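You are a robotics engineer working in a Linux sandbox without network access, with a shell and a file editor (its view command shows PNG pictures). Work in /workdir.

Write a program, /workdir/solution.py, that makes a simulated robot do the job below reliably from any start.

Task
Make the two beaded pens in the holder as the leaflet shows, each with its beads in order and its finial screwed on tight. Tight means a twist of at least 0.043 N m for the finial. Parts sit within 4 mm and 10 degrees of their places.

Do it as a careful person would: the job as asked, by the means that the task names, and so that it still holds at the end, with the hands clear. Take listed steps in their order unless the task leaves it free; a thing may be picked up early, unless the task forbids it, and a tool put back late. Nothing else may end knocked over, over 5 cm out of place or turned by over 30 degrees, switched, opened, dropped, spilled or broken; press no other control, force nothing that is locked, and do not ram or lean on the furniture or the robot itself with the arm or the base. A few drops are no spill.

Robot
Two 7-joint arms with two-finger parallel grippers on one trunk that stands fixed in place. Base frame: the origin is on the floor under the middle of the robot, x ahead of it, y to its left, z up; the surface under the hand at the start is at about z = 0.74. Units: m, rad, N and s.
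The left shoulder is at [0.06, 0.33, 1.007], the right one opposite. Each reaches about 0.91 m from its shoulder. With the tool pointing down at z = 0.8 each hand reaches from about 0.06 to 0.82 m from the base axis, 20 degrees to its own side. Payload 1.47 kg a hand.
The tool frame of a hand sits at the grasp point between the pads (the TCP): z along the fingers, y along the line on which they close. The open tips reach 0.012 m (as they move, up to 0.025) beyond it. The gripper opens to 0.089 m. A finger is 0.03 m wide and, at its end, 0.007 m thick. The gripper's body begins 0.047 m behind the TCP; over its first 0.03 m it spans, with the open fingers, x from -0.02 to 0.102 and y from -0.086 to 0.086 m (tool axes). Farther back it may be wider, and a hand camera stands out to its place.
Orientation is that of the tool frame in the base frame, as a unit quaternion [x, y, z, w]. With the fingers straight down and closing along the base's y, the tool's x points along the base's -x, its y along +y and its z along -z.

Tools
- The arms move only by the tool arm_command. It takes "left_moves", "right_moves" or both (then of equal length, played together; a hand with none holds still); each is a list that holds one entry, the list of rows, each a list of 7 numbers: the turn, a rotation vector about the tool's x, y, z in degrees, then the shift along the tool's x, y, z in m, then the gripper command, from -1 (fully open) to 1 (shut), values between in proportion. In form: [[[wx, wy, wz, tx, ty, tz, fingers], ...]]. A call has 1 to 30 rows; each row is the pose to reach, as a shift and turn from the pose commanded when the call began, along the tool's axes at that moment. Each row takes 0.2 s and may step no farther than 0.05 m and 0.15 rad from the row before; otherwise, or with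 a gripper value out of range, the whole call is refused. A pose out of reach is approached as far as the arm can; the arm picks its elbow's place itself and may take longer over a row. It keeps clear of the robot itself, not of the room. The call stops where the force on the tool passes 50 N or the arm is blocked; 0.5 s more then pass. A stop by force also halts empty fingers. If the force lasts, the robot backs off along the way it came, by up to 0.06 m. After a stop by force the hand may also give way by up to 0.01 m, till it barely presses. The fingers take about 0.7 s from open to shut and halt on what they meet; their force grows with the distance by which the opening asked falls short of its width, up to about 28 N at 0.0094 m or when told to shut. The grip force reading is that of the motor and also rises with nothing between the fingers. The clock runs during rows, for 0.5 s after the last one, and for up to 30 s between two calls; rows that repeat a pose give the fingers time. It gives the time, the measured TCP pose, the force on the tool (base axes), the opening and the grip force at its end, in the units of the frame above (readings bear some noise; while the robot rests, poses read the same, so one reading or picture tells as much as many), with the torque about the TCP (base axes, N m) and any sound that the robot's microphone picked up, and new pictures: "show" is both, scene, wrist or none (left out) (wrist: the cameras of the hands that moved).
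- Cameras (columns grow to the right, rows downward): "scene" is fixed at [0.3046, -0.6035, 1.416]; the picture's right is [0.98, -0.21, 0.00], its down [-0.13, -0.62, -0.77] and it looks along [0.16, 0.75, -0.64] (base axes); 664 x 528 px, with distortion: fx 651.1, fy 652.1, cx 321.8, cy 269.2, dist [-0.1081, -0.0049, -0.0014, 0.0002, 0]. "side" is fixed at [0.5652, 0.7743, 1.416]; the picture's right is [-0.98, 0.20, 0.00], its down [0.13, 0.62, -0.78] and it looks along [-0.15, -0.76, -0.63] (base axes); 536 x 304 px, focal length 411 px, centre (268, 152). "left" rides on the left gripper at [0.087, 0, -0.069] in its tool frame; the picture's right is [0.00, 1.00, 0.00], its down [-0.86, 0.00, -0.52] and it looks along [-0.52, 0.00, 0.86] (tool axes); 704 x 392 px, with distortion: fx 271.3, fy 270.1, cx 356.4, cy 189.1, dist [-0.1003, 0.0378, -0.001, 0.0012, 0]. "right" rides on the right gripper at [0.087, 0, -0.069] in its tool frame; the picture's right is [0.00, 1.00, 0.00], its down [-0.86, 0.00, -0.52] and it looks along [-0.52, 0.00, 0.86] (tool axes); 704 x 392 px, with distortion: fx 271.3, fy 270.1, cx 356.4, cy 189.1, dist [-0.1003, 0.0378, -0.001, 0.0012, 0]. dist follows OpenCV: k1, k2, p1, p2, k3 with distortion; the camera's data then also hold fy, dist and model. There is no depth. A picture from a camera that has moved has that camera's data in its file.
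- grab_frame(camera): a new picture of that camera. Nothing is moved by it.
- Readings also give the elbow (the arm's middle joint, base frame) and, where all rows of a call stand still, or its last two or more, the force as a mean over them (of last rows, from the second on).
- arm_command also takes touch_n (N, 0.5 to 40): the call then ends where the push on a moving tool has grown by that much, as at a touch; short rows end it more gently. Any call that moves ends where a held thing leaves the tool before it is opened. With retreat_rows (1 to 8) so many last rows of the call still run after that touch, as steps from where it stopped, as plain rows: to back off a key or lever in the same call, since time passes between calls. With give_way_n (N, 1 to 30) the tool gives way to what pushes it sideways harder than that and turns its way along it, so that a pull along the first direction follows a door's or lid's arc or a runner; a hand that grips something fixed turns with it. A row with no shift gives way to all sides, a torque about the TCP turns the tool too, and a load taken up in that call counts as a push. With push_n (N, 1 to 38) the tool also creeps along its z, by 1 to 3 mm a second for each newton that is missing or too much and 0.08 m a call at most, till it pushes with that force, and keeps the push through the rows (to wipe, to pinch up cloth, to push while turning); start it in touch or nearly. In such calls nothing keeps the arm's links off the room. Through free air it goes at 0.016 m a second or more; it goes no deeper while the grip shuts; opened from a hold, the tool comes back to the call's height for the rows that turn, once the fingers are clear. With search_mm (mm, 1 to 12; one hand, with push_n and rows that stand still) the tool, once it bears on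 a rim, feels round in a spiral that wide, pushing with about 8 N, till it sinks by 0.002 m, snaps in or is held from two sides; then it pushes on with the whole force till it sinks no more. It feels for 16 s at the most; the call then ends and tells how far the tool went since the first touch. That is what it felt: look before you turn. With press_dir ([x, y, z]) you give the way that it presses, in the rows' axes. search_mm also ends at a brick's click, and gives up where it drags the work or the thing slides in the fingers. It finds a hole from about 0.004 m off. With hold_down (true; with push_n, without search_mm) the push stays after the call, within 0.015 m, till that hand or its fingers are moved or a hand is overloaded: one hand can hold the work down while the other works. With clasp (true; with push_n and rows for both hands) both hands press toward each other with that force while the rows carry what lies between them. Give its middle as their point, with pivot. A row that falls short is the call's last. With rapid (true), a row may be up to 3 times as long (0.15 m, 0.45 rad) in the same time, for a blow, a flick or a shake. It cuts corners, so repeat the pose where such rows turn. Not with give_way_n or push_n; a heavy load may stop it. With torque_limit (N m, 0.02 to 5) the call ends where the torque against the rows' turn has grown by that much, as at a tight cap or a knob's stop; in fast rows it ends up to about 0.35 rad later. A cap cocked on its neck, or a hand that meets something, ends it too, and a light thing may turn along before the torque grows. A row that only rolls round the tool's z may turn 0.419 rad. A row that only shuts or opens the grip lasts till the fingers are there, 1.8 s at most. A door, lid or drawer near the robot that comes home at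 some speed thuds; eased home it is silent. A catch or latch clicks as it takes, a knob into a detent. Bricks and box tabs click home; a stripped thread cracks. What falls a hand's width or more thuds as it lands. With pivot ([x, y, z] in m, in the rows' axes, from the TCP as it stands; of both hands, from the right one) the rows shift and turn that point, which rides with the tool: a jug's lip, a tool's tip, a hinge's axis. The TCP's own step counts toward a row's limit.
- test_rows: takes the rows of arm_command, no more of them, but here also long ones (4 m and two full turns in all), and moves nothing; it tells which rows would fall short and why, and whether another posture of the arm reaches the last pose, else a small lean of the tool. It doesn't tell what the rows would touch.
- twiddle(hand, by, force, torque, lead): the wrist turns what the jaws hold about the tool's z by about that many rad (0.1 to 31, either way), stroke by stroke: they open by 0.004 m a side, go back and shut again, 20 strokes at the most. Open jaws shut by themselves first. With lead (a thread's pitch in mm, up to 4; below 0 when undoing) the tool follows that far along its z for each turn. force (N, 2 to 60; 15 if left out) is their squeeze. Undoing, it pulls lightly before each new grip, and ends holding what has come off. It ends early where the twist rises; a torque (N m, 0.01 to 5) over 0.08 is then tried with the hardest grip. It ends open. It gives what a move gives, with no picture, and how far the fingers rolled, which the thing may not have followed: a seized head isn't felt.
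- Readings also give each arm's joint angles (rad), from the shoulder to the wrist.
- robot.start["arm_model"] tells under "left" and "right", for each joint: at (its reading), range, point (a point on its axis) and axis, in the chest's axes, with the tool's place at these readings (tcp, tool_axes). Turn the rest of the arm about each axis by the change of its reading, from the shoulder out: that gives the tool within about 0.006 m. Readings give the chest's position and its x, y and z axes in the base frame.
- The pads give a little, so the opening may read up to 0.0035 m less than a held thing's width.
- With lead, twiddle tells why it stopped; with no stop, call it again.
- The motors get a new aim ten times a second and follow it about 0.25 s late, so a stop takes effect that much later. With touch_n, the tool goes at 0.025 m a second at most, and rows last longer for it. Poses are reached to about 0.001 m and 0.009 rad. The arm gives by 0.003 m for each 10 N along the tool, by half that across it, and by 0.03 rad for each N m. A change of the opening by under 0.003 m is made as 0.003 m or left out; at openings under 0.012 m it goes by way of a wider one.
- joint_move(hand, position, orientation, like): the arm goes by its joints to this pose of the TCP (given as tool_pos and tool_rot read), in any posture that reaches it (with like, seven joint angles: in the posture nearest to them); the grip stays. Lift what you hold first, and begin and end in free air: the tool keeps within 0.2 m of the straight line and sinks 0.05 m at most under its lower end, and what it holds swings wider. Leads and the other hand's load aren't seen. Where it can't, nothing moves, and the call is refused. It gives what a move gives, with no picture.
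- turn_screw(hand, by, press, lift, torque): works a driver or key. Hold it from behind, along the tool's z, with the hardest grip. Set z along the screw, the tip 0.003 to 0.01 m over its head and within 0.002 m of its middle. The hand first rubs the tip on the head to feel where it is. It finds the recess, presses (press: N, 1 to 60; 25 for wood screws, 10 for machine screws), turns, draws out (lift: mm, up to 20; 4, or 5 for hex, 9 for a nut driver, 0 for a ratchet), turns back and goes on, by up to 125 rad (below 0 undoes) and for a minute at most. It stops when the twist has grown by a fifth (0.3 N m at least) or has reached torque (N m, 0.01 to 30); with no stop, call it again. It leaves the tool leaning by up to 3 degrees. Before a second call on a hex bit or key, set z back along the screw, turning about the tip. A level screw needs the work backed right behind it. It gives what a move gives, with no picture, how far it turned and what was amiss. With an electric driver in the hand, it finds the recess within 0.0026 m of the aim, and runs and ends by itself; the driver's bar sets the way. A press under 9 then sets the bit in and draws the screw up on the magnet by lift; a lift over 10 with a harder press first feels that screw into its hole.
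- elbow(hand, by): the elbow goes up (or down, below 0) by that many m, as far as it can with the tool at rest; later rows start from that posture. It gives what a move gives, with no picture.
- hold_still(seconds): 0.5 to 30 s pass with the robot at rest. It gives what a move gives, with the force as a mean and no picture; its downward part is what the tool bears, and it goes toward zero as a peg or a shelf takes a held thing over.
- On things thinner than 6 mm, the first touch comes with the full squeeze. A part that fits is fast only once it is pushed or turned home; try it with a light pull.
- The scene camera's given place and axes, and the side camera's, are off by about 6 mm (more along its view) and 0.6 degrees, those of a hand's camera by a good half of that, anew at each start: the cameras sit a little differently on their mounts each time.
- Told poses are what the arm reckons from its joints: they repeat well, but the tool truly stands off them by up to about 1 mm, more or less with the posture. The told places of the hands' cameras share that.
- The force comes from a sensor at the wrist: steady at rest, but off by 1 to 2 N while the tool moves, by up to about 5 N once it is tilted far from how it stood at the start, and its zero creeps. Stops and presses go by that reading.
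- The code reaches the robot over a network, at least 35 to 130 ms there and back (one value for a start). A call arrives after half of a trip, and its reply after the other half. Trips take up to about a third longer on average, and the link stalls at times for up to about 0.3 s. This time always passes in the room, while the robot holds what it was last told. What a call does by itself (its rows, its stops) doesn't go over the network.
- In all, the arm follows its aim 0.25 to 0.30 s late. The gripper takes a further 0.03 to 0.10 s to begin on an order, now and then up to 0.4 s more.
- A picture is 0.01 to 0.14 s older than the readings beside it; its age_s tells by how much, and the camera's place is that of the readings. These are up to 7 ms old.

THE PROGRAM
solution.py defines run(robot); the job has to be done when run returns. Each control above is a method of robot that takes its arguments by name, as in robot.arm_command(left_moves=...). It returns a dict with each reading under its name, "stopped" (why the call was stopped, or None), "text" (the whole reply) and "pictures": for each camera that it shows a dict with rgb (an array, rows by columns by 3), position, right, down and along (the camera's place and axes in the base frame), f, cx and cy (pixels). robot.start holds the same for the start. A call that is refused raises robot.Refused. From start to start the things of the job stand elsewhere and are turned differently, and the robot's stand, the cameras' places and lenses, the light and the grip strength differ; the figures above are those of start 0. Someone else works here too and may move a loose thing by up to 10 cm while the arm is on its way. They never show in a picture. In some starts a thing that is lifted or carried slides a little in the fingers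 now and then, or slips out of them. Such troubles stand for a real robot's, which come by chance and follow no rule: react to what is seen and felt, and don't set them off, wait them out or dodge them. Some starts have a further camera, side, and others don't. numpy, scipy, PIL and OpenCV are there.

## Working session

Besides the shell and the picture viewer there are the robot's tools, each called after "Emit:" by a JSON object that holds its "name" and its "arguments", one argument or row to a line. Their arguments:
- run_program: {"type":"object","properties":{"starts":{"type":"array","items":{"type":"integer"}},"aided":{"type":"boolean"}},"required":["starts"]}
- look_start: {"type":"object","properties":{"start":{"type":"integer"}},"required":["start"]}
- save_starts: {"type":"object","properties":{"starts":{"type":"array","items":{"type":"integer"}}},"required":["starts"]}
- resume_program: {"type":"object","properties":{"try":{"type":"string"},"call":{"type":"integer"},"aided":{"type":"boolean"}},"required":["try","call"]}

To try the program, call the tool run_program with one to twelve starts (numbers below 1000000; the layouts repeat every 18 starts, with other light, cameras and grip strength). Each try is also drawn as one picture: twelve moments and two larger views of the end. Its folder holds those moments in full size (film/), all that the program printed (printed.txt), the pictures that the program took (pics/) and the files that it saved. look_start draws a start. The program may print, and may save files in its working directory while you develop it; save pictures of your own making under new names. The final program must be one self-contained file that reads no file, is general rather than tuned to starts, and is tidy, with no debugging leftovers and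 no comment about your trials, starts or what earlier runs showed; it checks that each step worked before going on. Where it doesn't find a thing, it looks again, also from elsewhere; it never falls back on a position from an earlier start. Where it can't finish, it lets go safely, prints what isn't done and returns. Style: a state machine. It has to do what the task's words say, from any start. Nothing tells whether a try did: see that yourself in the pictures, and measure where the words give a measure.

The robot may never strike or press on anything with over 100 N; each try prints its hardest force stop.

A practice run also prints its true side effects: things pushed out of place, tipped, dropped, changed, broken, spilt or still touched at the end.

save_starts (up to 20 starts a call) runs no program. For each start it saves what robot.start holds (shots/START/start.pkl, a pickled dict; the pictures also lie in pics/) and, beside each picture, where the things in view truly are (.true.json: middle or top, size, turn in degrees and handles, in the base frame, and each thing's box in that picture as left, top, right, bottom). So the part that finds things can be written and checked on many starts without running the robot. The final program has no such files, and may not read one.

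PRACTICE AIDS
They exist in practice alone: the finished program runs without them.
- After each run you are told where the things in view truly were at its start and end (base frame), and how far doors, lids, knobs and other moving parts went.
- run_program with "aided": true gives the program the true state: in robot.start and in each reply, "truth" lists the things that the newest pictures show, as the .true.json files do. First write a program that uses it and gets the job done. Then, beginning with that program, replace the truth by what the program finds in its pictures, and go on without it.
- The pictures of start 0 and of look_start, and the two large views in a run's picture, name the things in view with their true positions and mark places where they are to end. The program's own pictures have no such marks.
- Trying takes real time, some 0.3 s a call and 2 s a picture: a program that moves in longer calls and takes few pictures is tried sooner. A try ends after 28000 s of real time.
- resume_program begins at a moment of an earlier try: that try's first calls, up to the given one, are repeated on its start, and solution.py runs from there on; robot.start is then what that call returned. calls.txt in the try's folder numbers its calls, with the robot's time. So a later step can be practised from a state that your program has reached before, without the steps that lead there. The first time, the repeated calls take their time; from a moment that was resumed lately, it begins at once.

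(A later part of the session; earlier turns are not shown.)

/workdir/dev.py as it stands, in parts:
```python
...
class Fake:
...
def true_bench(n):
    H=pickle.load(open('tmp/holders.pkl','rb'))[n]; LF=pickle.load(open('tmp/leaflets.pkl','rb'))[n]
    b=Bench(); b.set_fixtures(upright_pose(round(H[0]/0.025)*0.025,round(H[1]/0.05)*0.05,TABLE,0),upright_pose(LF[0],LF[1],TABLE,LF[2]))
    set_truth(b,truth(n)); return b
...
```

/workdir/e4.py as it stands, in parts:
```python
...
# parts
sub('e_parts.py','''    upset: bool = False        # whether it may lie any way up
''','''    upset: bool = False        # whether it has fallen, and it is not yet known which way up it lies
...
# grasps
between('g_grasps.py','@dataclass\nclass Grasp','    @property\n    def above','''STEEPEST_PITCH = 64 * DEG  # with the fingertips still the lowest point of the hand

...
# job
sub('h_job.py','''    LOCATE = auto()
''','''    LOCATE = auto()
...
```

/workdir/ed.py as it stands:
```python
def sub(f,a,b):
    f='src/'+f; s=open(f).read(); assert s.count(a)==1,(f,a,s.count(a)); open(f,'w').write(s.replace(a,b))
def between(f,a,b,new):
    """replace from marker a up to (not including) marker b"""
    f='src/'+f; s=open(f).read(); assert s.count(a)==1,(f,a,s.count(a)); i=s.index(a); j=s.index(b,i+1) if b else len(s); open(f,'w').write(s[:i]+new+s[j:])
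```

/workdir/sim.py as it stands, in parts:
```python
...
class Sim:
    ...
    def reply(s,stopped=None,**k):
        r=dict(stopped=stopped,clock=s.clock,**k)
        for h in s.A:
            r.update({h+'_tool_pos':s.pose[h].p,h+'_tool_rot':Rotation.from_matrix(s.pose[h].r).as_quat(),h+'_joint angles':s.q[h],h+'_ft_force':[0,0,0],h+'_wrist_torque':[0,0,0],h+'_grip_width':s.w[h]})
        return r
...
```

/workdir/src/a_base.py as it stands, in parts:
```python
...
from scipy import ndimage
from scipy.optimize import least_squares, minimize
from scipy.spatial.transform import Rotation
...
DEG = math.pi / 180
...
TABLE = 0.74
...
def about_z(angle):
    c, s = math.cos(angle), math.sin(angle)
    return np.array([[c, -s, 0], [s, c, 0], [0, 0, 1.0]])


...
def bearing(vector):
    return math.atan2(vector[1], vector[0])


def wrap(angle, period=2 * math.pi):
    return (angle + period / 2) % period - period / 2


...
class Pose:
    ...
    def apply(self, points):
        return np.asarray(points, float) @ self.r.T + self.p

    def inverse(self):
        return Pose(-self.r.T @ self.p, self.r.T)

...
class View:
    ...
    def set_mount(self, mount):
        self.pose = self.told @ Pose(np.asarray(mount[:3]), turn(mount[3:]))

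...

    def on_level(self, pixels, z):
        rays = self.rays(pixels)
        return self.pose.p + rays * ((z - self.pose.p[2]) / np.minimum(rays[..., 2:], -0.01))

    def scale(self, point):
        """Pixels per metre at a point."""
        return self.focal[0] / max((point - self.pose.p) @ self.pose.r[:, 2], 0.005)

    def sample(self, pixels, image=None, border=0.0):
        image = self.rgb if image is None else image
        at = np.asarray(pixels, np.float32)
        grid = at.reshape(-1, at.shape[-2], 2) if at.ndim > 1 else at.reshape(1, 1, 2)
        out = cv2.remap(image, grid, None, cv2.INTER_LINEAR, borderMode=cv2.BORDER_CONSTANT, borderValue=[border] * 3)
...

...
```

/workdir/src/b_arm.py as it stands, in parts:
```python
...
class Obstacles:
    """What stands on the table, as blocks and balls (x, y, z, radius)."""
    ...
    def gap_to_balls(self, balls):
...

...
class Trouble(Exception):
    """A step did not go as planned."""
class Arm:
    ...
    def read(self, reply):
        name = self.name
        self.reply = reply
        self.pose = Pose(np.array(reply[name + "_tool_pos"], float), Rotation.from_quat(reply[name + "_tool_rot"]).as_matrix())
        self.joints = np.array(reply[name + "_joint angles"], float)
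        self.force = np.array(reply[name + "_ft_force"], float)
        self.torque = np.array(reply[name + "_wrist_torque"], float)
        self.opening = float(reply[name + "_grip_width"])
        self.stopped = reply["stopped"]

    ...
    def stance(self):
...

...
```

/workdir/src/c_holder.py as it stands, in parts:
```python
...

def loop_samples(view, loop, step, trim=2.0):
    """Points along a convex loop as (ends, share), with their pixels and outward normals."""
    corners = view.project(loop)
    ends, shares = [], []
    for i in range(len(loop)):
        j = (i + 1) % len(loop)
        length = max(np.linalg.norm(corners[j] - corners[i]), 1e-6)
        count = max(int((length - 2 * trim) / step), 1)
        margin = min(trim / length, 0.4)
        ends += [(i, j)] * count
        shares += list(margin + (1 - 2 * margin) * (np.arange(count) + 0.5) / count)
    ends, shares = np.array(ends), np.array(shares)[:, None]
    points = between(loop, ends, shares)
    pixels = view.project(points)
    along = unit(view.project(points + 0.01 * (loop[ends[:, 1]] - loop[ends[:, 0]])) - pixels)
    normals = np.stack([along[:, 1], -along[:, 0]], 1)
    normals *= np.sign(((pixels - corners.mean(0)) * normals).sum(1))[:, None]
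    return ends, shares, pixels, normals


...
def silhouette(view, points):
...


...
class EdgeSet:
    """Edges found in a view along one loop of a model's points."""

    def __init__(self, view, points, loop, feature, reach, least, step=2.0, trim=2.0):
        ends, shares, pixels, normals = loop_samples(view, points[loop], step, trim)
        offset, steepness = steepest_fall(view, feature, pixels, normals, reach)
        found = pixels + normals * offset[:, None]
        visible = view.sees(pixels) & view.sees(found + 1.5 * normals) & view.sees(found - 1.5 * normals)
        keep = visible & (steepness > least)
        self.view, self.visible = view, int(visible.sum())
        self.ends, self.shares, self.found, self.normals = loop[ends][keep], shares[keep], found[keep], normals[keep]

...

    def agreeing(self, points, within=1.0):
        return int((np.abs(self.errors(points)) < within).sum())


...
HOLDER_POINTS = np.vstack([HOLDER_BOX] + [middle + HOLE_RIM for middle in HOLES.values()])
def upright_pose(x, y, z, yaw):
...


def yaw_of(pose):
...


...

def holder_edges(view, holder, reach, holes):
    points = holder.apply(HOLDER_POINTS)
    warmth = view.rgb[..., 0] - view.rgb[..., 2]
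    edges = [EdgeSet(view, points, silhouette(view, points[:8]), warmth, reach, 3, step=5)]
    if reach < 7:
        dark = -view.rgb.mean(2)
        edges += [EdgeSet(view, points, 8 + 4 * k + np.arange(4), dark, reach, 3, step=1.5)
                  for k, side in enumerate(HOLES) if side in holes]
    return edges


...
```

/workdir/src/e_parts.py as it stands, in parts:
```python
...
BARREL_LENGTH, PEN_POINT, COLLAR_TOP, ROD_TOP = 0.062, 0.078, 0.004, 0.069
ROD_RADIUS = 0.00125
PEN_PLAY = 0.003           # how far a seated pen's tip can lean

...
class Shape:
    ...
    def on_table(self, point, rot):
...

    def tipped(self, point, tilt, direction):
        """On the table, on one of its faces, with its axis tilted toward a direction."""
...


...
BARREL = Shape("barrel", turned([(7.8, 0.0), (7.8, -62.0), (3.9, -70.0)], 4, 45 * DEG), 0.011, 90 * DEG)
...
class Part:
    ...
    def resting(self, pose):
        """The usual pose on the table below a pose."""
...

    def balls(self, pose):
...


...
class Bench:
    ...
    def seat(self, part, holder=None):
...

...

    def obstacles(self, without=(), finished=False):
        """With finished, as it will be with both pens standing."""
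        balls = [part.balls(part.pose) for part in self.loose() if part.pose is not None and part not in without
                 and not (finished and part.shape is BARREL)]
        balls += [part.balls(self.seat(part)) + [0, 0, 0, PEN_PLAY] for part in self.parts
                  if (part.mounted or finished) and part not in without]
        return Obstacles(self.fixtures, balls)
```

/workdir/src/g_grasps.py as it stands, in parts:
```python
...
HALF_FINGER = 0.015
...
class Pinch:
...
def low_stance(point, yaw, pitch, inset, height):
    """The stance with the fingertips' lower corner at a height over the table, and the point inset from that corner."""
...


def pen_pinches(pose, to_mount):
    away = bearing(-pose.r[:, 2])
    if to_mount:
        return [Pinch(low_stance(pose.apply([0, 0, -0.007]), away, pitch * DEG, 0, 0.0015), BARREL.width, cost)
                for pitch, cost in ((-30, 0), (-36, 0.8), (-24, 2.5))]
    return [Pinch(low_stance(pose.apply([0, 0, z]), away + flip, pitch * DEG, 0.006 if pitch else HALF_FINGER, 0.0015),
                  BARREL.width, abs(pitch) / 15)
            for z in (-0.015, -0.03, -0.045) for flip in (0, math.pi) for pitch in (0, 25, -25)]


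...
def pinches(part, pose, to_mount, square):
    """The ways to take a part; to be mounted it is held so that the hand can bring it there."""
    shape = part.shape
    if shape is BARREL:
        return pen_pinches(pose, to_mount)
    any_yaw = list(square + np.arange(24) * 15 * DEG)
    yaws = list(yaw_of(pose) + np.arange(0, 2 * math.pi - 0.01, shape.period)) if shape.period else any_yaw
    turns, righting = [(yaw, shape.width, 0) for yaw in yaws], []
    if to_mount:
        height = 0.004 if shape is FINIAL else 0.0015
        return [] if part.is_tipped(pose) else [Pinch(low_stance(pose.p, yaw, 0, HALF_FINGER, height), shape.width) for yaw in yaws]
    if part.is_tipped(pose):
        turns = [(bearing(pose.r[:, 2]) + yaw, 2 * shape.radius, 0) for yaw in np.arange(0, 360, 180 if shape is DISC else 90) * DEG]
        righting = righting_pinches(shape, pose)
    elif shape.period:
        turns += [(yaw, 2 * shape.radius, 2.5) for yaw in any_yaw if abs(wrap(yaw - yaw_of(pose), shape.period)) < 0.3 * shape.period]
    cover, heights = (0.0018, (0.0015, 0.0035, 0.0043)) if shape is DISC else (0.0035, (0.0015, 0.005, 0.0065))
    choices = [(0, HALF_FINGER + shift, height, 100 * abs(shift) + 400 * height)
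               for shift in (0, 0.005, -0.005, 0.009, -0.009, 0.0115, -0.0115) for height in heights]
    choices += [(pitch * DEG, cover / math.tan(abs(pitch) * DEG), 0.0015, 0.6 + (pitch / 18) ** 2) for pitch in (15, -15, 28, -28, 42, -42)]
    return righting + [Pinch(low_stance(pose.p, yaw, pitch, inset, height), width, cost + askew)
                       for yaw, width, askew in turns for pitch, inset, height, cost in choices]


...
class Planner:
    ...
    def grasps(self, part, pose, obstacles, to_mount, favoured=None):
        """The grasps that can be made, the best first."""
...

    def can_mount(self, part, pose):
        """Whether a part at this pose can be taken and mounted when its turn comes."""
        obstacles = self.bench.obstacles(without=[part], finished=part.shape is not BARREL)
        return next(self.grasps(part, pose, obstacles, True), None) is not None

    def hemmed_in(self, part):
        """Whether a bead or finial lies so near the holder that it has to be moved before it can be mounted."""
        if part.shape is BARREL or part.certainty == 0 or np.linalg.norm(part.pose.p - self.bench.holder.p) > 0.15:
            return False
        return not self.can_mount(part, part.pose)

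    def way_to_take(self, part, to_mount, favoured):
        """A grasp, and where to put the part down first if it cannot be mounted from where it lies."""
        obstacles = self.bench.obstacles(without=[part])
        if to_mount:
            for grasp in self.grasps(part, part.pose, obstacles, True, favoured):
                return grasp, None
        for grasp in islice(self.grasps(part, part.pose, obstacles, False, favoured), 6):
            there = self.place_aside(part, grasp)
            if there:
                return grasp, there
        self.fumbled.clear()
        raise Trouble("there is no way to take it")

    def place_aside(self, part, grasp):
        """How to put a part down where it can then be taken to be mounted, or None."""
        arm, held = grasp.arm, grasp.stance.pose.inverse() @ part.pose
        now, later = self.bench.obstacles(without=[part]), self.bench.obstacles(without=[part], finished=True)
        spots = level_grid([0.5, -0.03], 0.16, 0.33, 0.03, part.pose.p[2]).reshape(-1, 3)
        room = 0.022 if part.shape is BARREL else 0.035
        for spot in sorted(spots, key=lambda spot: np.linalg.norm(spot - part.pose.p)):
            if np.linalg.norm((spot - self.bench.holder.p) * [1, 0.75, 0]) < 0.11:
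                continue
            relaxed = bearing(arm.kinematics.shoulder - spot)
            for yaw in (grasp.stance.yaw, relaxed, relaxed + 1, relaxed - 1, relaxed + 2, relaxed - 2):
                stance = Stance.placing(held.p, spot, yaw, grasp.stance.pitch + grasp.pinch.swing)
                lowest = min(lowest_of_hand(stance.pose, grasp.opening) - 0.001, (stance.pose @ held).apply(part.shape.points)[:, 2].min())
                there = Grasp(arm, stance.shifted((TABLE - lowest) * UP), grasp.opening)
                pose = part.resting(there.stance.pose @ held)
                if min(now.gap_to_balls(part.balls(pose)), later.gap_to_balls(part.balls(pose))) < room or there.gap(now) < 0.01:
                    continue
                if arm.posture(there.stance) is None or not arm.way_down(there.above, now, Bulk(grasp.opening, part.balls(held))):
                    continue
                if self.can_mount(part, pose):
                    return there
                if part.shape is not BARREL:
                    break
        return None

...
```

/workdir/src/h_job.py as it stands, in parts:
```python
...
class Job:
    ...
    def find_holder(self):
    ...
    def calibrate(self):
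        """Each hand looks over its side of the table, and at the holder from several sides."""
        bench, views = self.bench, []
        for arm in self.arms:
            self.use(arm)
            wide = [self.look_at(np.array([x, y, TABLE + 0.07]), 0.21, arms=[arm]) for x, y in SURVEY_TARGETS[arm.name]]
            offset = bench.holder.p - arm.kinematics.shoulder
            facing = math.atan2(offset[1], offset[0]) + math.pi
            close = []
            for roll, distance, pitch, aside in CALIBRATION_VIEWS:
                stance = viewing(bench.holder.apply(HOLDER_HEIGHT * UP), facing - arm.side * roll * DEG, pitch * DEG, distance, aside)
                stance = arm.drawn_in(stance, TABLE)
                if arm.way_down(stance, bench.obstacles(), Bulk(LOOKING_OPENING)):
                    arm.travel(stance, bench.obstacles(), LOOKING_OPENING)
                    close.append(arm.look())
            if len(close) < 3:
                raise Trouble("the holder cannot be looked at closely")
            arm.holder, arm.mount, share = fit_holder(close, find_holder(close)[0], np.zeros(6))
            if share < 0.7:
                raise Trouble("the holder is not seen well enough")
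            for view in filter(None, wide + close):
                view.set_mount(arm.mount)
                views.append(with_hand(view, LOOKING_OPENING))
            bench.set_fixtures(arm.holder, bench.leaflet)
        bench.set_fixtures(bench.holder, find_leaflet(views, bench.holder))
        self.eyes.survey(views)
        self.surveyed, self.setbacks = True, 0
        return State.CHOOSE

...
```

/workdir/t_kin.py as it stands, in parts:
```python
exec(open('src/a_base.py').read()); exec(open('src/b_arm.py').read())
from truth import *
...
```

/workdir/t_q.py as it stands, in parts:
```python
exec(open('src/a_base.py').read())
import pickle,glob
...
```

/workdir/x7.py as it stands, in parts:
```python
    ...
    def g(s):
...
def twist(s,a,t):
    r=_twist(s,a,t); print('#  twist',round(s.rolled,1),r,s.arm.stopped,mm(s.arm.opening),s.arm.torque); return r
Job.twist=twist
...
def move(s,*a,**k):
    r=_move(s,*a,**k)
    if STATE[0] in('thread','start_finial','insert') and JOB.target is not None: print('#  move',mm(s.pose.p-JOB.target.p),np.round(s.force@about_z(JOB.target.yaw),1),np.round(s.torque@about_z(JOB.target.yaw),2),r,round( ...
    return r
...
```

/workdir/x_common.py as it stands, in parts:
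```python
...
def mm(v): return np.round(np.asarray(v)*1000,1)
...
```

```bash
cd /workdir; python - <<'E'
from ed import *
sub('a_base.py','from scipy.optimize import least_squares, minimize','from scipy.optimize import least_squares')
between('a_base.py','    def on_level(','    def scale(','')
sub('e_parts.py','ROD_RADIUS = 0.00125\n','')
sub('b_arm.py','''        self.torque = np.array(reply[name + "_wrist_torque"], float)\n''','')
between('c_holder.py','def holder_edges(',None,'''def holder_edges(view, holder, reach):
    """The holder's outline, looked for within so many pixels; once that is close, its holes too."""
    points = holder.apply(HOLDER_POINTS)
    warmth = view.rgb[..., 0] - view.rgb[..., 2]
    edges = [EdgeSet(view, points, silhouette(view, points[:8]), warmth, reach, step=5)]
    if reach < 7:
        dark = -view.rgb.mean(2)
        edges += [EdgeSet(view, points, first + np.arange(4), dark, reach, step=1.5) for first in (8, 12)]
    return edges


def fit_holder(views, holder):
    """From one hand's views: the holder's pose, the camera's mount, and the share of the edges that agree with both."""
    x = np.concatenate([holder.p, [yaw_of(holder)], np.zeros(6)])

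    def place(values):
        for view in views:
            view.set_mount(values[4:])
        return upright_pose(*values[:4])

    def errors(values):
        points = place(values).apply(HOLDER_POINTS)
        priors = [np.full(25, (values[2] - TABLE) / 0.002), values[4:7] / 0.004, values[7:] / 0.008]
        return np.concatenate([edge.errors(points) for edge in edges] + priors)

    for reach in (14, 10, 6, 4, 3, 2):
        pose = place(x)
        edges = [edge for view in views for edge in holder_edges(view, pose, reach)]
        x = least_squares(errors, x, loss="soft_l1", f_scale=0.5, x_scale=1e-3, max_nfev=12).x
    points = place(x).apply(HOLDER_POINTS)
    share = sum(edge.agreeing(points) for edge in edges) / max(sum(edge.visible for edge in edges), 50)
    return upright_pose(*x[:4]), x[4:], share
''')
sub('c_holder.py','''feature, reach, least, step=2.0, trim=2.0):
        ends, shares, pixels, normals = loop_samples(view, points[loop], step, trim)''','''feature, reach, step):
        ends, shares, pixels, normals = loop_samples(view, points[loop], step, 2.0)''')
sub('c_holder.py','(steepness > least)','(steepness > 3)')
sub('c_holder.py','def loop_samples(view, loop, step, trim=2.0):','def loop_samples(view, loop, step, trim):')
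sub('c_holder.py','''    def agreeing(self, points, within=1.0):
        return int((np.abs(self.errors(points)) < within).sum())''','''    def agreeing(self, points):
        return int((np.abs(self.errors(points)) < 1.2).sum())''')
sub('h_job.py','fit_holder(close, find_holder(close)[0], np.zeros(6))','fit_holder(close, find_holder(close)[0])')
s=open('x7.py').read().replace('s.arm.torque',"s.arm.reply[s.arm.name+'_wrist_torque']").replace('np.round(s.torque@about_z(JOB.target.yaw),2)',"np.round(s.reply[s.name+'_wrist_torque']@about_z(JOB.target.yaw),2)"); open('x7.py','w').write(s)
E
grep -n "\.scale(" src/*.py; cat > t55.py <<'E'
"""planning on shuffled layouts"""
from dev import *
from multiprocessing import Pool
import signal
B=[true_bench(n) for n in range(18)]
POOL=[p.pose.p-b.holder.p for b in B for p in b.parts[2:]]
def layout(seed):
    rng=np.random.default_rng(seed); n=rng.integers(18); b=true_bench(n); o=B[rng.integers(18)]
    if b.holder.p[0]>0.6 and rng.random()<0.3: pass
    for p in b.parts: p.pose=None; p.certainty=0.6
    for i,p in enumerate(b.parts):
        for _ in range(500):
            if p.shape is BARREL:
                o=B[rng.integers(18)]; q=o.parts[i].pose; c=q.p-o.holder.p+b.holder.p+rng.uniform(-.03,.03,3)
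                pose=BARREL.tipped(c,math.pi/2,bearing(q.r[:,2])+rng.uniform(-.3,.3))
            else:
                c=b.holder.p+POOL[rng.integers(len(POOL))]+rng.uniform(-.025,.025,3); pose=p.shape.on_table(c,about_z(rng.uniform(0,6.3)))
                if c[0]>0.79 or c[0]<0.3 or abs(c[1])>0.45: continue
            ob=b.obstacles(); balls=p.balls(pose)
            if Obstacles(b.fixtures[:3]).gap_to_balls(balls)>0.001 and Obstacles(b.fixtures[3:]).gap_to_balls(balls)>0.01 and Obstacles([],[ob.balls]).gap_to_balls(balls)>0.015: p.pose=pose; break
    return n,b
def alarm(*a): raise TimeoutError('slow')
def test(seed):
    n,b=layout(seed); R=Fake(n); arms=[Arm(R,'left'),Arm(R,'right')]
    for a in arms: a.holder=b.holder
    P=Planner(b,arms); arm=arms[1]; asides=0; t=time.time(); signal.signal(signal.SIGALRM,alarm); signal.alarm(150)
    try:
        while b.loose():
            loose=b.loose(); part=next((p for p in loose if loose[0].shape is BARREL and p.tries<4 and P.hemmed_in(p)),loose[0]); part.tries+=1
            if part.tries>6: raise Trouble('loop')
            try: g,there=P.way_to_take(part,part is loose[0],arm)
            except Trouble:
                if part is loose[0]: raise
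                continue
            arm=g.arm
            if there: part.pose=part.resting(there.stance.pose@g.stance.pose.inverse()@part.pose); asides+=1
            else: part.mounted=True
    except (Trouble,TimeoutError) as e:
        near=min((np.linalg.norm(p.pose.p-part.pose.p),str(p)) for p in b.loose() if p is not part) if len(b.loose())>1 else (0,'')
        return f'{seed} L{n} {part} {e} at {mm(part.pose.p)[:2]} holder {mm(part.pose.p-b.holder.p)[:2]} leaflet {mm(b.leaflet.inverse().apply(part.pose.p))[:2]} near {near[0]*1e3:.0f}'
    finally: signal.alarm(0)
    return None
if __name__=='__main__':
    with Pool(2) as pool:
        k=0
        for r in pool.imap_unordered(test,range(int(sys.argv[1]),int(sys.argv[2]))):
            k+=1
            if r: print(r,flush=True)
    print(k,'done')
E
export OMP_NUM_THREADS=1 OPENBLAS_NUM_THREADS=1; time timeout 560 python t55.py 0 60
```

```text
60 done
real	1m47.950s
user	3m31.539s
sys	0m0.147s
```

```bash
cd /workdir; python - <<'E'
from ed import *
between('a_base.py','    def scale(','    def sample(','')
E
export OMP_NUM_THREADS=1 OPENBLAS_NUM_THREADS=1; time timeout 570 python t55.py 60 340
```

```text
60 L3 teal barrel (right pen) there is no way to take it at [ 559.2 -170.6] holder [  34.2 -120.6] leaflet [-187.9  -40.1] near 82
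148 L1 green cube (right pen) there is no way to take it at [491.  -42.3] holder [-34.    7.7] leaflet [-249.5  -27. ] near 100
193 L11 yellow cube (left pen) there is no way to take it at [ 660.  -159.2] holder [35.  -9.2] leaflet [-174.2  -12.3] near 149
223 L6 teal barrel (right pen) there is no way to take it at [ 582.7 -225.6] holder [ 57.7 -75.6] leaflet [-160.6 -127.1] near 59
225 L15 teal barrel (right pen) there is no way to take it at [582.8 -70.7] holder [ 57.8 -70.7] leaflet [-185.2  -72.4] near 68
244 L17 teal barrel (right pen) there is no way to take it at [683.  -67.8] holder [ 58.  -67.8] leaflet [-152.7 -105.6] near 110
303 L7 teal barrel (right pen) there is no way to take it at [585.  -64.2] holder [ 60.  -64.2] leaflet [-154.4 -102.6] near 90
280 done
real	8m35.770s
user	16m53.714s
sys	0m0.353s
```

```bash
cd /workdir; python - <<'E'
from ed import *
sub('g_grasps.py','''    return [Pinch(low_stance(pose.apply([0, 0, z]), away + flip, pitch * DEG, 0.006 if pitch else HALF_FINGER, 0.0015),
                  BARREL.width, abs(pitch) / 15)
            for z in (-0.015, -0.03, -0.045) for flip in (0, math.pi) for pitch in (0, 25, -25)]
''','''    return [Pinch(low_stance(pose.apply([0, 0, z]), away + flip, pitch * DEG, 0.006 if pitch else HALF_FINGER, height),
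                  BARREL.width, abs(pitch) / 15 + 30 * abs(z + 0.02) + 400 * height)
            for z in (-0.003, -0.015, -0.03, -0.045, -0.058) for flip in (0, math.pi)
            for pitch, height in ((0, 0.0015), (0, 0.0065), (25, 0.0015), (-25, 0.0015))]
''')
sub('g_grasps.py','''        turns += [(yaw, 2 * shape.radius, 2.5) for yaw in any_yaw if abs(wrap(yaw - yaw_of(pose), shape.period)) < 0.3 * shape.period]
''','''        turns += [(yaw, 2 * shape.radius, 2 + 16 * (wrap(yaw - yaw_of(pose), shape.period) / shape.period) ** 2) for yaw in any_yaw]
''')
between('e_parts.py','    def obstacles(self',None,'''    def obstacles(self, without=(), seated=()):
        """What is in the way; parts named as seated are counted at their seats ahead of time."""
        lying = [part for part in self.loose() if part.pose is not None and not (part in seated and part.shape is BARREL)]
        standing = [part for part in self.parts if part.mounted or part in seated]
        return Obstacles(self.fixtures, [part.balls(part.pose) for part in lying if part not in without] +
                         [part.balls(self.seat(part)) + [0, 0, 0, PEN_PLAY] for part in standing if part not in without])
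''')
between('g_grasps.py','    def can_mount(','    def way_to_take(','''    def can_mount(self, part, pose):
        """Whether a part at this pose can be taken and mounted when its turn comes."""
        parts = self.bench.parts
        obstacles = self.bench.obstacles(without=[part], seated=parts[:parts.index(part)] if part.shape is BARREL else parts)
        return next(self.grasps(part, pose, obstacles, True), None) is not None

    def hemmed_in(self, part):
        """Whether a part lies so near the holder that it has to be moved before it can be mounted."""
        if part.certainty == 0 or np.linalg.norm(part.pose.p - self.bench.holder.p) > 0.15:
            return False
        return not self.can_mount(part, part.pose)

''')
sub('g_grasps.py','self.bench.obstacles(without=[part], finished=True)','self.bench.obstacles(without=[part], seated=self.bench.parts)')
E
grep -n finished src/*.py; cat > t56.py <<'E'
from t55 import *
with Pool(2) as pool: print(*pool.map(test,[int(a) for a in sys.argv[1:]],1),sep='\n')
E
export OMP_NUM_THREADS=1 OPENBLAS_NUM_THREADS=1; time python t56.py 60 148 193 223 225 244 303
```

```text
None
None
None
223 L6 teal barrel (right pen) there is no way to take it at [ 582.7 -225.6] holder [ 57.7 -75.6] leaflet [-160.6 -127.1] near 59
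225 L15 teal barrel (right pen) there is no way to take it at [582.8 -70.7] holder [ 57.8 -70.7] leaflet [-185.2  -72.4] near 68
None
None
real	0m10.178s
user	0m19.451s
sys	0m0.073s
```

```bash
cd /workdir; ls; wc -l src/*; cat build.sh; cat src/a_base.py src/b_arm.py
```

```text
__pycache__
build.sh
dev.py
e1.py
e2.py
e3.py
e4.py
ed.py
fin.py
lib0.py
pics
runs
shots
sim.py
solution.py
src
start0
t1.py
t10.py
t11.py
t12.py
t13.py
t14.py
t15.py
t16.py
t17.py
t18.py
t19.py
t2.py
t20.py
t21.py
t22.py
t23.py
t24.py
t25.py
t26.py
t27.py
t28.py
t29.py
t3.py
t30.py
t31.py
t32.py
t33.py
t34.py
t35.py
t36.py
t37.py
t38.py
t39.py
t4.py
t40.py
t41.py
t42.py
t43.py
t44.py
t45.py
t46.py
t47.py
t48.py
t49.py
t5.py
t50.py
t51.py
t52.py
t53.py
t54.py
t55.py
t56.py
t6.py
t7.py
t8.py
t9.py
t_grip.py
t_hold.py
t_kin.py
t_pen.py
t_q.py
tmp
tmp_v1.py
tmp_v2.py
truth.py
x10.py
x11.py
x4.py
x5.py
x6.py
x7.py
x8.py
x9.py
x_common.py
  143 src/a_base.py
  388 src/b_arm.py
  151 src/c_holder.py
   60 src/d_leaflet.py
  143 src/e_parts.py
  313 src/f_seeing.py
  138 src/f_seeing2.py
  257 src/g_grasps.py
  415 src/h_job.py
 2008 total
#!/bin/bash
# usage: build.sh extra files
cat src/[a-y]_*.py "$@" > solution.py
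import math
from dataclasses import dataclass, field
from enum import Enum, auto
from itertools import chain, islice

import cv2
import numpy as np
from scipy import ndimage
from scipy.optimize import least_squares
from scipy.spatial.transform import Rotation

MM = 0.001
DEG = math.pi / 180
UP = np.array([0.0, 0.0, 1.0])
TABLE = 0.74


# ---------------------------------------------------------------- geometry

def unit(v):
    v = np.asarray(v, float)
    return v / np.maximum(np.linalg.norm(v, axis=-1, keepdims=True), 1e-12)


def turn(rotvec):
    return cv2.Rodrigues(np.asarray(rotvec, float))[0]


def rotvec(rot):
    return Rotation.from_matrix(rot).as_rotvec()


def about_z(angle):
    c, s = math.cos(angle), math.sin(angle)
    return np.array([[c, -s, 0], [s, c, 0], [0, 0, 1.0]])


def about_y(angle):
    c, s = math.cos(angle), math.sin(angle)
    return np.array([[c, 0, s], [0, 1.0, 0], [-s, 0, c]])


def heading(angle):
    return np.array([math.cos(angle), math.sin(angle), 0.0])


def bearing(vector):
    return math.atan2(vector[1], vector[0])


def wrap(angle, period=2 * math.pi):
    return (angle + period / 2) % period - period / 2


def tool_rot(yaw, pitch=0.0):
    """Fingers down; yaw 0 has the camera on the robot's side, pitch swings the fingers toward the camera's side."""
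    return about_z(yaw) @ np.diag([-1.0, 1.0, -1.0]) @ about_y(pitch)


def ring(radius, z, count=24, phase=0.0):
    a = phase + 2 * math.pi * np.arange(count) / count
    return np.stack([radius * np.cos(a), radius * np.sin(a), np.full(count, z)], 1)


def box_corners(low, high):
    return np.array([[x, y, z] for x in (low[0], high[0]) for y in (low[1], high[1]) for z in (low[2], high[2])], float)


@dataclass
class Pose:
    p: np.ndarray
    r: np.ndarray = field(default_factory=lambda: np.eye(3))

    def __matmul__(self, other):
        return Pose(self.p + self.r @ other.p, self.r @ other.r)

    def apply(self, points):
        return np.asarray(points, float) @ self.r.T + self.p

    def inverse(self):
        return Pose(-self.r.T @ self.p, self.r.T)

    def shifted(self, offset):
        return Pose(self.p + offset, self.r)

    def toward(self, other, share):
        return Pose(self.p + share * (other.p - self.p), self.r @ turn(share * rotvec(self.r.T @ other.r)))


# ---------------------------------------------------------------- cameras

class View:
    """A picture with its camera; mount is the camera's true pose in its told frame (shift, rotation vector)."""

    def __init__(self, picture, mount=None):
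        self.rgb = np.asarray(picture["rgb"])[:, :, :3].astype(np.float32)
        axes = np.stack([picture["right"], picture["down"], picture["along"]], 1).astype(float)
        left, _, right = np.linalg.svd(axes)
        self.told = Pose(np.array(picture["position"], float), left @ right)
        self.focal = np.array([picture["f"], picture.get("fy", picture["f"])], float)
        self.centre = np.array([picture["cx"], picture["cy"]], float)
        self.dist = np.array(picture.get("dist", [0.0] * 5), float)
        self.hidden = np.zeros(self.rgb.shape[:2], np.float32)
        self.slopes = None
        self.set_mount(np.zeros(6) if mount is None else mount)

    def set_mount(self, mount):
        self.pose = self.told @ Pose(np.asarray(mount[:3]), turn(mount[3:]))

    def project(self, points):
        local = (np.asarray(points, float) - self.pose.p) @ self.pose.r
        depth = np.maximum(local[..., 2], 0.005)
        x, y = local[..., 0] / depth, local[..., 1] / depth
        k1, k2, p1, p2, k3 = self.dist
        rr = np.minimum(x * x + y * y, 3.0)
        gain = 1 + rr * (k1 + rr * (k2 + rr * k3))
        u = x * gain + 2 * p1 * x * y + p2 * (rr + 2 * x * x)
        v = y * gain + p1 * (rr + 2 * y * y) + 2 * p2 * x * y
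        return np.stack([u, v], -1) * self.focal + self.centre

    def rays(self, pixels):
        pixels = np.asarray(pixels, float)
        normal = ((pixels - self.centre) / self.focal).reshape(-1, 1, 2)
        flat = cv2.undistortPointsIter(normal, np.eye(3), self.dist, None, None, (cv2.TERM_CRITERIA_COUNT, 20, 0))
        local = np.concatenate([flat.reshape(pixels.shape), np.ones(pixels.shape[:-1] + (1,))], -1)
        return unit(local @ self.pose.r.T)

    def sample(self, pixels, image=None, border=0.0):
        image = self.rgb if image is None else image
        at = np.asarray(pixels, np.float32)
        grid = at.reshape(-1, at.shape[-2], 2) if at.ndim > 1 else at.reshape(1, 1, 2)
        out = cv2.remap(image, grid, None, cv2.INTER_LINEAR, borderMode=cv2.BORDER_CONSTANT, borderValue=[border] * 3)
        return out.reshape(at.shape[:-1] + image.shape[2:])

    def sees(self, pixels):
        return self.sample(pixels, self.hidden, border=1.0) < 0.05

    def hide(self, points, grow=2):
        """Marks the convex body through these points as an obstruction."""
        outline = cv2.convexHull(np.round(self.project(points)).astype(np.int32))
        cv2.fillConvexPoly(self.hidden, outline, 1.0)
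        if grow:
            cv2.polylines(self.hidden, [outline], True, 1.0, 2 * grow)


# ---------------------------------------------------------------- the arms

FULL_OPENING = 0.089
TIP = 0.025            # reach of the fingertips beyond the TCP at small openings
WRIST_ROLL = 2.7       # usable roll of the wrist to either side
CAMERA = Pose(np.array([0.0869, 0.0, -0.0694]), np.array([[0, -0.8558, -0.5173], [1, 0, 0], [0, -0.5173, 0.8558]]))


class Kinematics:
    def __init__(self, model, chest):
        self.at = np.array(model["at"], float)
        self.limits = np.array(model["range"], float)
        self.points = chest.apply(model["point"])
        self.axes = unit(np.array(model["axis"], float) @ chest.r.T)
        left, _, right = np.linalg.svd(np.array(model["tool_axes"], float).T)
        self.tool = chest @ Pose(np.array(model["tcp"], float), left @ right)
        self.shoulder = self.points[0]

    def forward(self, joints):
        """The tool's pose, a point on each joint's axis, and the axes."""
        rot, shift = np.eye(3), np.zeros(3)
        points, axes = np.empty((7, 3)), np.empty((7, 3))
        for i in range(7):
            points[i], axes[i] = rot @ self.points[i] + shift, rot @ self.axes[i]
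            rot = rot @ turn(self.axes[i] * (joints[i] - self.at[i]))
            shift = points[i] - rot @ self.points[i]
        return Pose(rot @ self.tool.p + shift, rot @ self.tool.r), points, axes

    def solve(self, goal, joints, rounds=8):
        """Least joint motion to the goal, as the controller does it; None where that fails."""
        joints = np.array(joints, float)
        for _ in range(rounds):
            pose, points, axes = self.forward(joints)
            error = np.concatenate([goal.p - pose.p, 0.3 * cv2.Rodrigues(goal.r @ pose.r.T)[0].ravel()])
            if error @ error < 1e-6:
                inside = np.all(joints > self.limits[:, 0] + 0.08) and np.all(joints < self.limits[:, 1] - 0.08)
                return joints if inside and joints[3] > 0.62 else None
            jacobian = np.vstack([np.cross(axes, pose.p - points).T, 0.3 * axes.T])
            step = jacobian.T @ np.linalg.solve(jacobian @ jacobian.T + 1e-4 * np.eye(6), error)
            joints += step * min(1.0, 0.4 / max(np.abs(step).max(), 1e-9))
        return None


@dataclass
class Stance:
    """Where a hand stands; the line on which its fingers close is always level."""
    p: np.ndarray
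    yaw: float
    pitch: float = 0.0

    @property
    def pose(self):
        return Pose(self.p, tool_rot(self.yaw, self.pitch))

    def shifted(self, offset):
        return Stance(self.p + offset, self.yaw, self.pitch)

    def toward(self, other, share):
        return Stance(self.p + share * (other.p - self.p), self.yaw + share * (other.yaw - self.yaw),
                      self.pitch + share * (other.pitch - self.pitch))

    def steps_to(self, other, stride=0.035, swing=0.13):
        angle = math.hypot(other.yaw - self.yaw, other.pitch - self.pitch)
        count = max(1, math.ceil(np.linalg.norm(other.p - self.p) / stride), math.ceil(angle / swing))
        return [self.toward(other, (i + 1) / count) for i in range(count)]

    @staticmethod
    def placing(tool_point, at, yaw, pitch=0.0):
        """The stance that brings a point of the tool frame to a place."""
        return Stance(at - tool_rot(yaw, pitch) @ np.asarray(tool_point, float), yaw, pitch)

    @staticmethod
    def of(pose):
        yaw = math.atan2(-pose.r[0, 1], pose.r[1, 1])
        fingers = about_z(-yaw) @ pose.r[:, 2]
        return Stance(pose.p, yaw, math.atan2(-fingers[0], -fingers[2]))


def tip_reach(opening):
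    """How far the fingertips stand beyond the TCP; they swing on links of 55 mm."""
    return TIP - 0.055 + math.sqrt(0.055 ** 2 - (opening / 2 - 0.009) ** 2)


def gripper_boxes(opening):
    """The hand as boxes (low and high corners) in its tool frame."""
    half, tip = opening / 2, tip_reach(opening)
    boxes = []
    for sign in (-1, 1):
        for inner, outer, back, front in ((0, 0.008, 0.019, 0), (0, 0.016, 0.036, 0.019), (0, 0.028, 0.075, 0.036)):
            ys = sorted([sign * (half + inner), sign * (half + outer)])
            boxes.append([[-0.016, ys[0], tip - back], [0.016, ys[1], tip - front]])
    wide = 0.05 + 0.41 * opening
    boxes += [[[-0.016, -wide, -0.09], [0.016, wide, -0.028]],
              [[-0.028, -0.052, -0.08], [0.028, 0.052, -0.047]],
              [[-0.04, -0.052, -0.2], [0.04, 0.052, -0.08]],
              [[-0.066, -0.026, -0.13], [-0.03, 0.026, -0.075]],
              [[0.066, -0.024, -0.108], [0.106, 0.024, -0.056]],
              [[0.03, -0.012, -0.135], [0.08, 0.012, -0.085]]]
    return np.array(boxes)


def outside_by(points, low, high):
    return np.sqrt((np.maximum(np.maximum(low - points, points - high), 0) ** 2).sum(-1))


def balls_at(points, radius):
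    points = np.asarray(points, float).reshape(-1, 3)
    return np.column_stack([points, np.broadcast_to(radius, len(points))])


class Block:
    """A box in its own frame, with small balls along its edges."""

    def __init__(self, pose, low, high, spacing):
        self.pose, self.low, self.high = pose, np.array(low, float), np.array(high, float)
        self.corners = pose.apply(box_corners(low, high))
        edges = [(self.corners[i], self.corners[i | bit]) for i in range(8) for bit in (1, 2, 4) if not i & bit]
        points = [np.linspace(a, b, 2 + int(np.linalg.norm(b - a) / spacing)) for a, b in edges]
        self.edges = balls_at(np.vstack(points), spacing / 8)

    def gap_to(self, balls):
        return float((outside_by((balls[:, :3] - self.pose.p) @ self.pose.r, self.low, self.high) - balls[:, 3]).min())


class Obstacles:
    """What stands on the table, as blocks and balls (x, y, z, radius)."""

    def __init__(self, blocks=(), balls=()):
        self.blocks = list(blocks)
        self.balls = np.vstack([np.zeros((0, 4)), *balls])
        self.with_edges = np.vstack([self.balls] + [block.edges for block in self.blocks])

    def gap_to_hand(self, pose, opening):
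        boxes = gripper_boxes(opening)
        corners = balls_at(pose.apply(np.where(box_corners([0] * 3, [1] * 3), boxes[:, None, 1], boxes[:, None, 0])), -1e-4)
        gaps = [0.05] + [block.gap_to(corners) - 2e-4 for block in self.blocks]
        local = (self.with_edges[:, :3] - pose.p) @ pose.r
        near = outside_by(local, boxes[:, 0].min(0), boxes[:, 1].max(0)) < 0.04
        if near.any():
            gaps.append((outside_by(local[near, None], boxes[:, 0], boxes[:, 1]).min(1) - self.with_edges[near, 3]).min())
        return float(min(gaps))

    def gap_to_balls(self, balls):
        if not len(balls):
            return 0.05
        apart = np.linalg.norm(self.balls[:, None, :3] - balls[None, :, :3], axis=2) - self.balls[:, 3:] - balls[None, :, 3]
        return min([float(apart.min(initial=0.05))] + [block.gap_to(balls) for block in self.blocks])

    def gap_to_arm(self, pose, points):
        flange = pose.apply([0, 0, -0.2])
        links = [points[3] + t * (points[5] - points[3]) for t in (0, 0.25, 0.5, 0.75, 1)] + [flange, pose.apply([0, 0, -0.25])]
        balls = balls_at(links, [0.065, 0.06, 0.06, 0.06, 0.065, 0.045, 0.05])
        return min(self.gap_to_balls(balls), float((balls[:, 2] - balls[:, 3]).min()) - TABLE - 0.01)

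    def hide_from(self, eye, target, radius):
        """Whether something stands in the line of sight."""
        shares = np.linspace(0.02 / np.linalg.norm(eye - target), 1, 40)[:, None]
        return self.gap_to_balls(balls_at(target + shares * (eye - target), radius * (1 - shares[:, 0]))) <= 0


@dataclass
class Bulk:
    """How wide a hand is open, and what it carries, as balls in its tool frame."""
    opening: float
    load: np.ndarray = field(default_factory=lambda: np.zeros((0, 4)))

    @property
    def cruising_height(self):
        return 1.06 if len(self.load) > 1 else 1.0


def lowest_of_hand(pose, opening):
    boxes = gripper_boxes(opening)
    return pose.p[2] + float(np.minimum(boxes[:, 0] * pose.r[2], boxes[:, 1] * pose.r[2]).sum(1).min())


def with_hand(view, opening):
    """Adds the tool's pose to a hand camera's view and marks the fingers in it."""
    view.hidden[:] = 0
    view.tool = view.told @ CAMERA.inverse()
    for (low, high), grow in zip(gripper_boxes(opening), (2, 4, 4) * 2):
        view.hide(view.tool.apply(box_corners(low, high)), grow)
    view.hide(view.tool.apply(box_corners([-0.016, -0.07, -0.06], [0.016, 0.07, -0.03])))
    return view


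class Trouble(Exception):
    """A step did not go as planned."""


class Arm:
    def __init__(self, robot, name):
        start = robot.start
        self.robot, self.name = robot, name
        self.side = 1 if name == "right" else -1
        chest = Pose(np.array(start["chest position"], float), np.array(start["chest axes"], float).T)
        self.kinematics = Kinematics(start["arm_model"][name], chest)
        self.mount = np.zeros(6)
        self.holder = None
        self.asked_opening = FULL_OPENING
        self.load = np.zeros((0, 4))
        self.read(start)
        self.aim = self.pose

    # -- readings

    def read(self, reply):
        name = self.name
        self.reply = reply
        self.pose = Pose(np.array(reply[name + "_tool_pos"], float), Rotation.from_quat(reply[name + "_tool_rot"]).as_matrix())
        self.joints = np.array(reply[name + "_joint angles"], float)
        self.force = np.array(reply[name + "_ft_force"], float)
        self.opening = float(reply[name + "_grip_width"])
        self.stopped = reply["stopped"]

    @property
    def stance(self):
        return Stance.of(self.aim)

    def look(self):
        view = View(self.robot.grab_frame(camera=self.name)["pictures"][self.name], self.mount)
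        return with_hand(view, self.opening)

    # -- moves

    def follow(self, poses, opening=None, **options):
        """Runs through the poses, one a row; False where a touch that was asked for ended it."""
        if opening is not None:
            self.asked_opening = opening
        fingers = float(np.clip(1 - 2 * self.asked_opening / FULL_OPENING, -1, 1))
        for first in range(0, len(poses), 30):
            chunk = poses[first:first + 30]
            steps = [self.aim.inverse() @ pose for pose in chunk]
            rows = [[*map(float, rotvec(step.r) / DEG), *map(float, step.p), fingers] for step in steps]
            self.read(self.robot.arm_command(**{self.name + "_moves": [rows]}, **options))
            if not self.arrived(chunk[-1], np.linalg.norm(steps[-1].p) > 0.004 and not options):
                if self.stopped and "touch_n" in options and not self.lost_load:
                    return False
                raise Trouble(f"the {self.name} hand did not arrive ({self.stopped or 'it fell short'})")
        return True

    def arrived(self, goal, unloaded):
        """Keeps track of the commanded pose, which the readings follow only in small steps."""
        astray = np.linalg.norm(self.pose.p - goal.p) > 0.005 or np.linalg.norm(rotvec(self.pose.r.T @ goal.r)) > 0.04
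        if self.stopped or astray:
            self.aim = self.pose
            return False
        self.aim = goal.toward(self.pose, 0.25) if unloaded else goal
        return True

    @property
    def lost_load(self):
        return self.asked_opening == 0 and (self.opening < 0.006 or "left the tool" in (self.stopped or ""))

    def move(self, *stances, opening=None, stride=0.035, **options):
        here = self.stance
        offset = (stances[0].yaw - here.yaw) - wrap(stances[0].yaw - here.yaw)
        here = Stance(here.p, here.yaw + offset, here.pitch)
        poses = []
        for stance in stances:
            poses += [step.pose for step in here.steps_to(stance, stride)]
            here = stance
        return self.follow(poses, opening, **options)

    def set_opening(self, opening):
        return self.follow([self.aim], opening)

    # -- planning

    def roll(self, stance):
        """The wrist's roll from its middle, where the camera faces away from the shoulder."""
        offset = stance.p - self.kinematics.shoulder
        return wrap(stance.yaw - math.atan2(offset[1], offset[0]) - math.pi)

    def posture(self, stance):
        """Joints that reach the stance with the elbow up and the wrist well bent, or None."""
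        wrist = stance.pose.apply([0, 0, -0.25])
        offset = wrist - self.kinematics.shoulder
        azimuth = math.atan2(offset[1], offset[0])
        roll = wrap(stance.yaw - azimuth - math.pi)
        if np.linalg.norm(offset) > 0.73 or abs(roll) > WRIST_ROLL:
            return None
        joints = [self.side * azimuth, 0.5, 0, 1.7, 0, 1.0, -self.side * roll]
        for pitch in np.linspace(0, stance.pitch, 1 + math.ceil(abs(stance.pitch) / 0.3)):
            joints = self.kinematics.solve(Stance.placing([0, 0, -0.25], wrist, stance.yaw, pitch).pose, joints, rounds=20)
            if joints is None:
                return None
        return joints if joints[5] > 0.28 else None

    def clear_at(self, pose, joints, obstacles, bulk, margin):
        load = balls_at(pose.apply(bulk.load[:, :3]), bulk.load[:, 3])
        return (lowest_of_hand(pose, bulk.opening) >= TABLE + margin and np.all(load[:, 2] - load[:, 3] >= TABLE + margin)
                and obstacles.gap_to_hand(pose, bulk.opening) >= margin and obstacles.gap_to_balls(load) >= margin
                and obstacles.gap_to_arm(pose, self.kinematics.forward(joints)[1]) >= 0.005)

    def trace(self, stances, joints, obstacles, bulk):
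        """The joints at the end of the way through the stances, or None where it is out of reach or not clear."""
        first, last = stances[0].p, stances[-1].p
        for before, after in zip(stances, stances[1:]):
            for step in before.steps_to(after, 0.015, 0.13):
                from_end = min(np.linalg.norm(step.p - first), np.linalg.norm(step.p - last))
                previous, joints = joints, self.kinematics.solve(step.pose, joints)
                if joints is None or np.abs(joints - previous).max() > 0.3:
                    return None
                if not self.clear_at(step.pose, joints, obstacles, bulk, min(0.015, 0.0005 + 0.15 * from_end)):
                    return None
        return joints

    def drawn_in(self, stance, z):
        """The stance lifted to a height, and drawn toward the shoulder as far as the reach asks."""
        high = Stance(np.array([stance.p[0], stance.p[1], max(z, stance.p[2])]), stance.yaw, stance.pitch)
        wrist = high.pose.apply([0, 0, -0.25]) - self.kinematics.shoulder
        beyond = np.linalg.norm(wrist[:2]) - 0.07 - math.sqrt(max(0.62 ** 2 - wrist[2] ** 2, 0.01))
        return high.shifted(-unit(wrist * [1, 1, 0]) * max(beyond, 0))

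    def ways(self, start, end):
        """Ways from one stance to another, the plainest first."""
        yield [start, end]
        for z in (0.87, 0.96, 1.03):
            up, down = self.drawn_in(start, z), self.drawn_in(end, z)
            yield from ([start, up, end], [start, down, end], [start, up, down, end])
        for z in (0.96, 1.03):
            for pitches in ((start.pitch, end.pitch), (0.0, 0.0)):
                out, back = (stance.shifted(-0.06 * stance.pose.r[:, 2]) for stance in (start, end))
                up, down = (self.drawn_in(Stance(stance.p, stance.yaw, pitch), z) for stance, pitch in zip((out, back), pitches))
                yield [start, out, self.drawn_in(out, z), up, down, self.drawn_in(back, z), back, end]

    def plan(self, goal, obstacles, bulk, start=None, joints=None):
        """Stances that lead to the goal through free air and the joints there, or None."""
        start = self.stance if start is None else start
        joints = self.joints if joints is None else joints
        nearest = start.yaw + wrap(goal.yaw - start.yaw)
        yaws = sorted((nearest + k * 2 * math.pi for k in (-1, 0, 1)),
                      key=lambda yaw: abs(joints[6] - self.side * (yaw - start.yaw)))[:2]
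        for yaw in yaws:
            if abs(joints[6] - self.side * (yaw - start.yaw)) > 4.4:
                continue
            for way in self.ways(start, Stance(goal.p, yaw, goal.pitch)):
                arrival = self.trace(way, joints, obstacles, bulk)
                if arrival is not None:
                    return way, arrival
        return None

    def way_down(self, goal, obstacles, bulk):
        """A stance high over the goal from which it can be reached, with its joints; None where there is none."""
        joints = self.posture(goal)
        if joints is None or not self.clear_at(goal.pose, joints, obstacles, bulk, 0.001):
            return None
        for high in (self.drawn_in(goal, bulk.cruising_height), self.drawn_in(Stance(goal.p, goal.yaw), bulk.cruising_height)):
            joints = self.posture(high)
            if joints is not None and self.plan(goal, obstacles, bulk, high, joints) is not None:
                return high, joints
        return None

    def travel(self, goal, obstacles, opening=None):
        """Goes to the goal through free air."""
        bulk = Bulk(max(opening or 0, self.opening), self.load)
        plan = self.plan(goal, obstacles, bulk)
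        wanted = self.posture(goal)
        if plan is None or (wanted is not None and np.abs(plan[1] - wanted).max() > 1.0):
            self.change_posture(goal, obstacles, bulk)
            plan = self.plan(goal, obstacles, bulk)
        if plan is None:
            raise Trouble(f"there is no clear way for the {self.name} hand")
        self.move(*plan[0], opening=opening)

    def change_posture(self, goal, obstacles, bulk):
        """Rises, then swings by the joints to stand high over the goal with the elbow up."""
        high, wanted = self.way_down(goal, obstacles, bulk) or (None, None)
        here = self.stance
        rises = [self.drawn_in(here, bulk.cruising_height), self.drawn_in(Stance(here.p, here.yaw), bulk.cruising_height),
                 here.shifted(0.1 * UP), here.shifted(0.05 * UP), here]
        for above in rises if high else ():
            rise = self.plan(above, obstacles, bulk)
            if rise is None or not all(self.clear_at(self.kinematics.forward(joints)[0], joints, obstacles, bulk, 0.025)
                                       for joints in np.linspace(rise[1], wanted, 30)):
                continue
            self.move(*rise[0])
            try:
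                self.read(self.robot.joint_move(hand=self.name, position=high.p.tolist(), like=wanted.tolist(),
                                                orientation=Rotation.from_matrix(high.pose.r).as_quat().tolist()))
            except self.robot.Refused:
                continue
            if not self.arrived(high.pose, True) and self.stopped:
                raise Trouble(f"the {self.name} hand did not arrive ({self.stopped})")
            return
```

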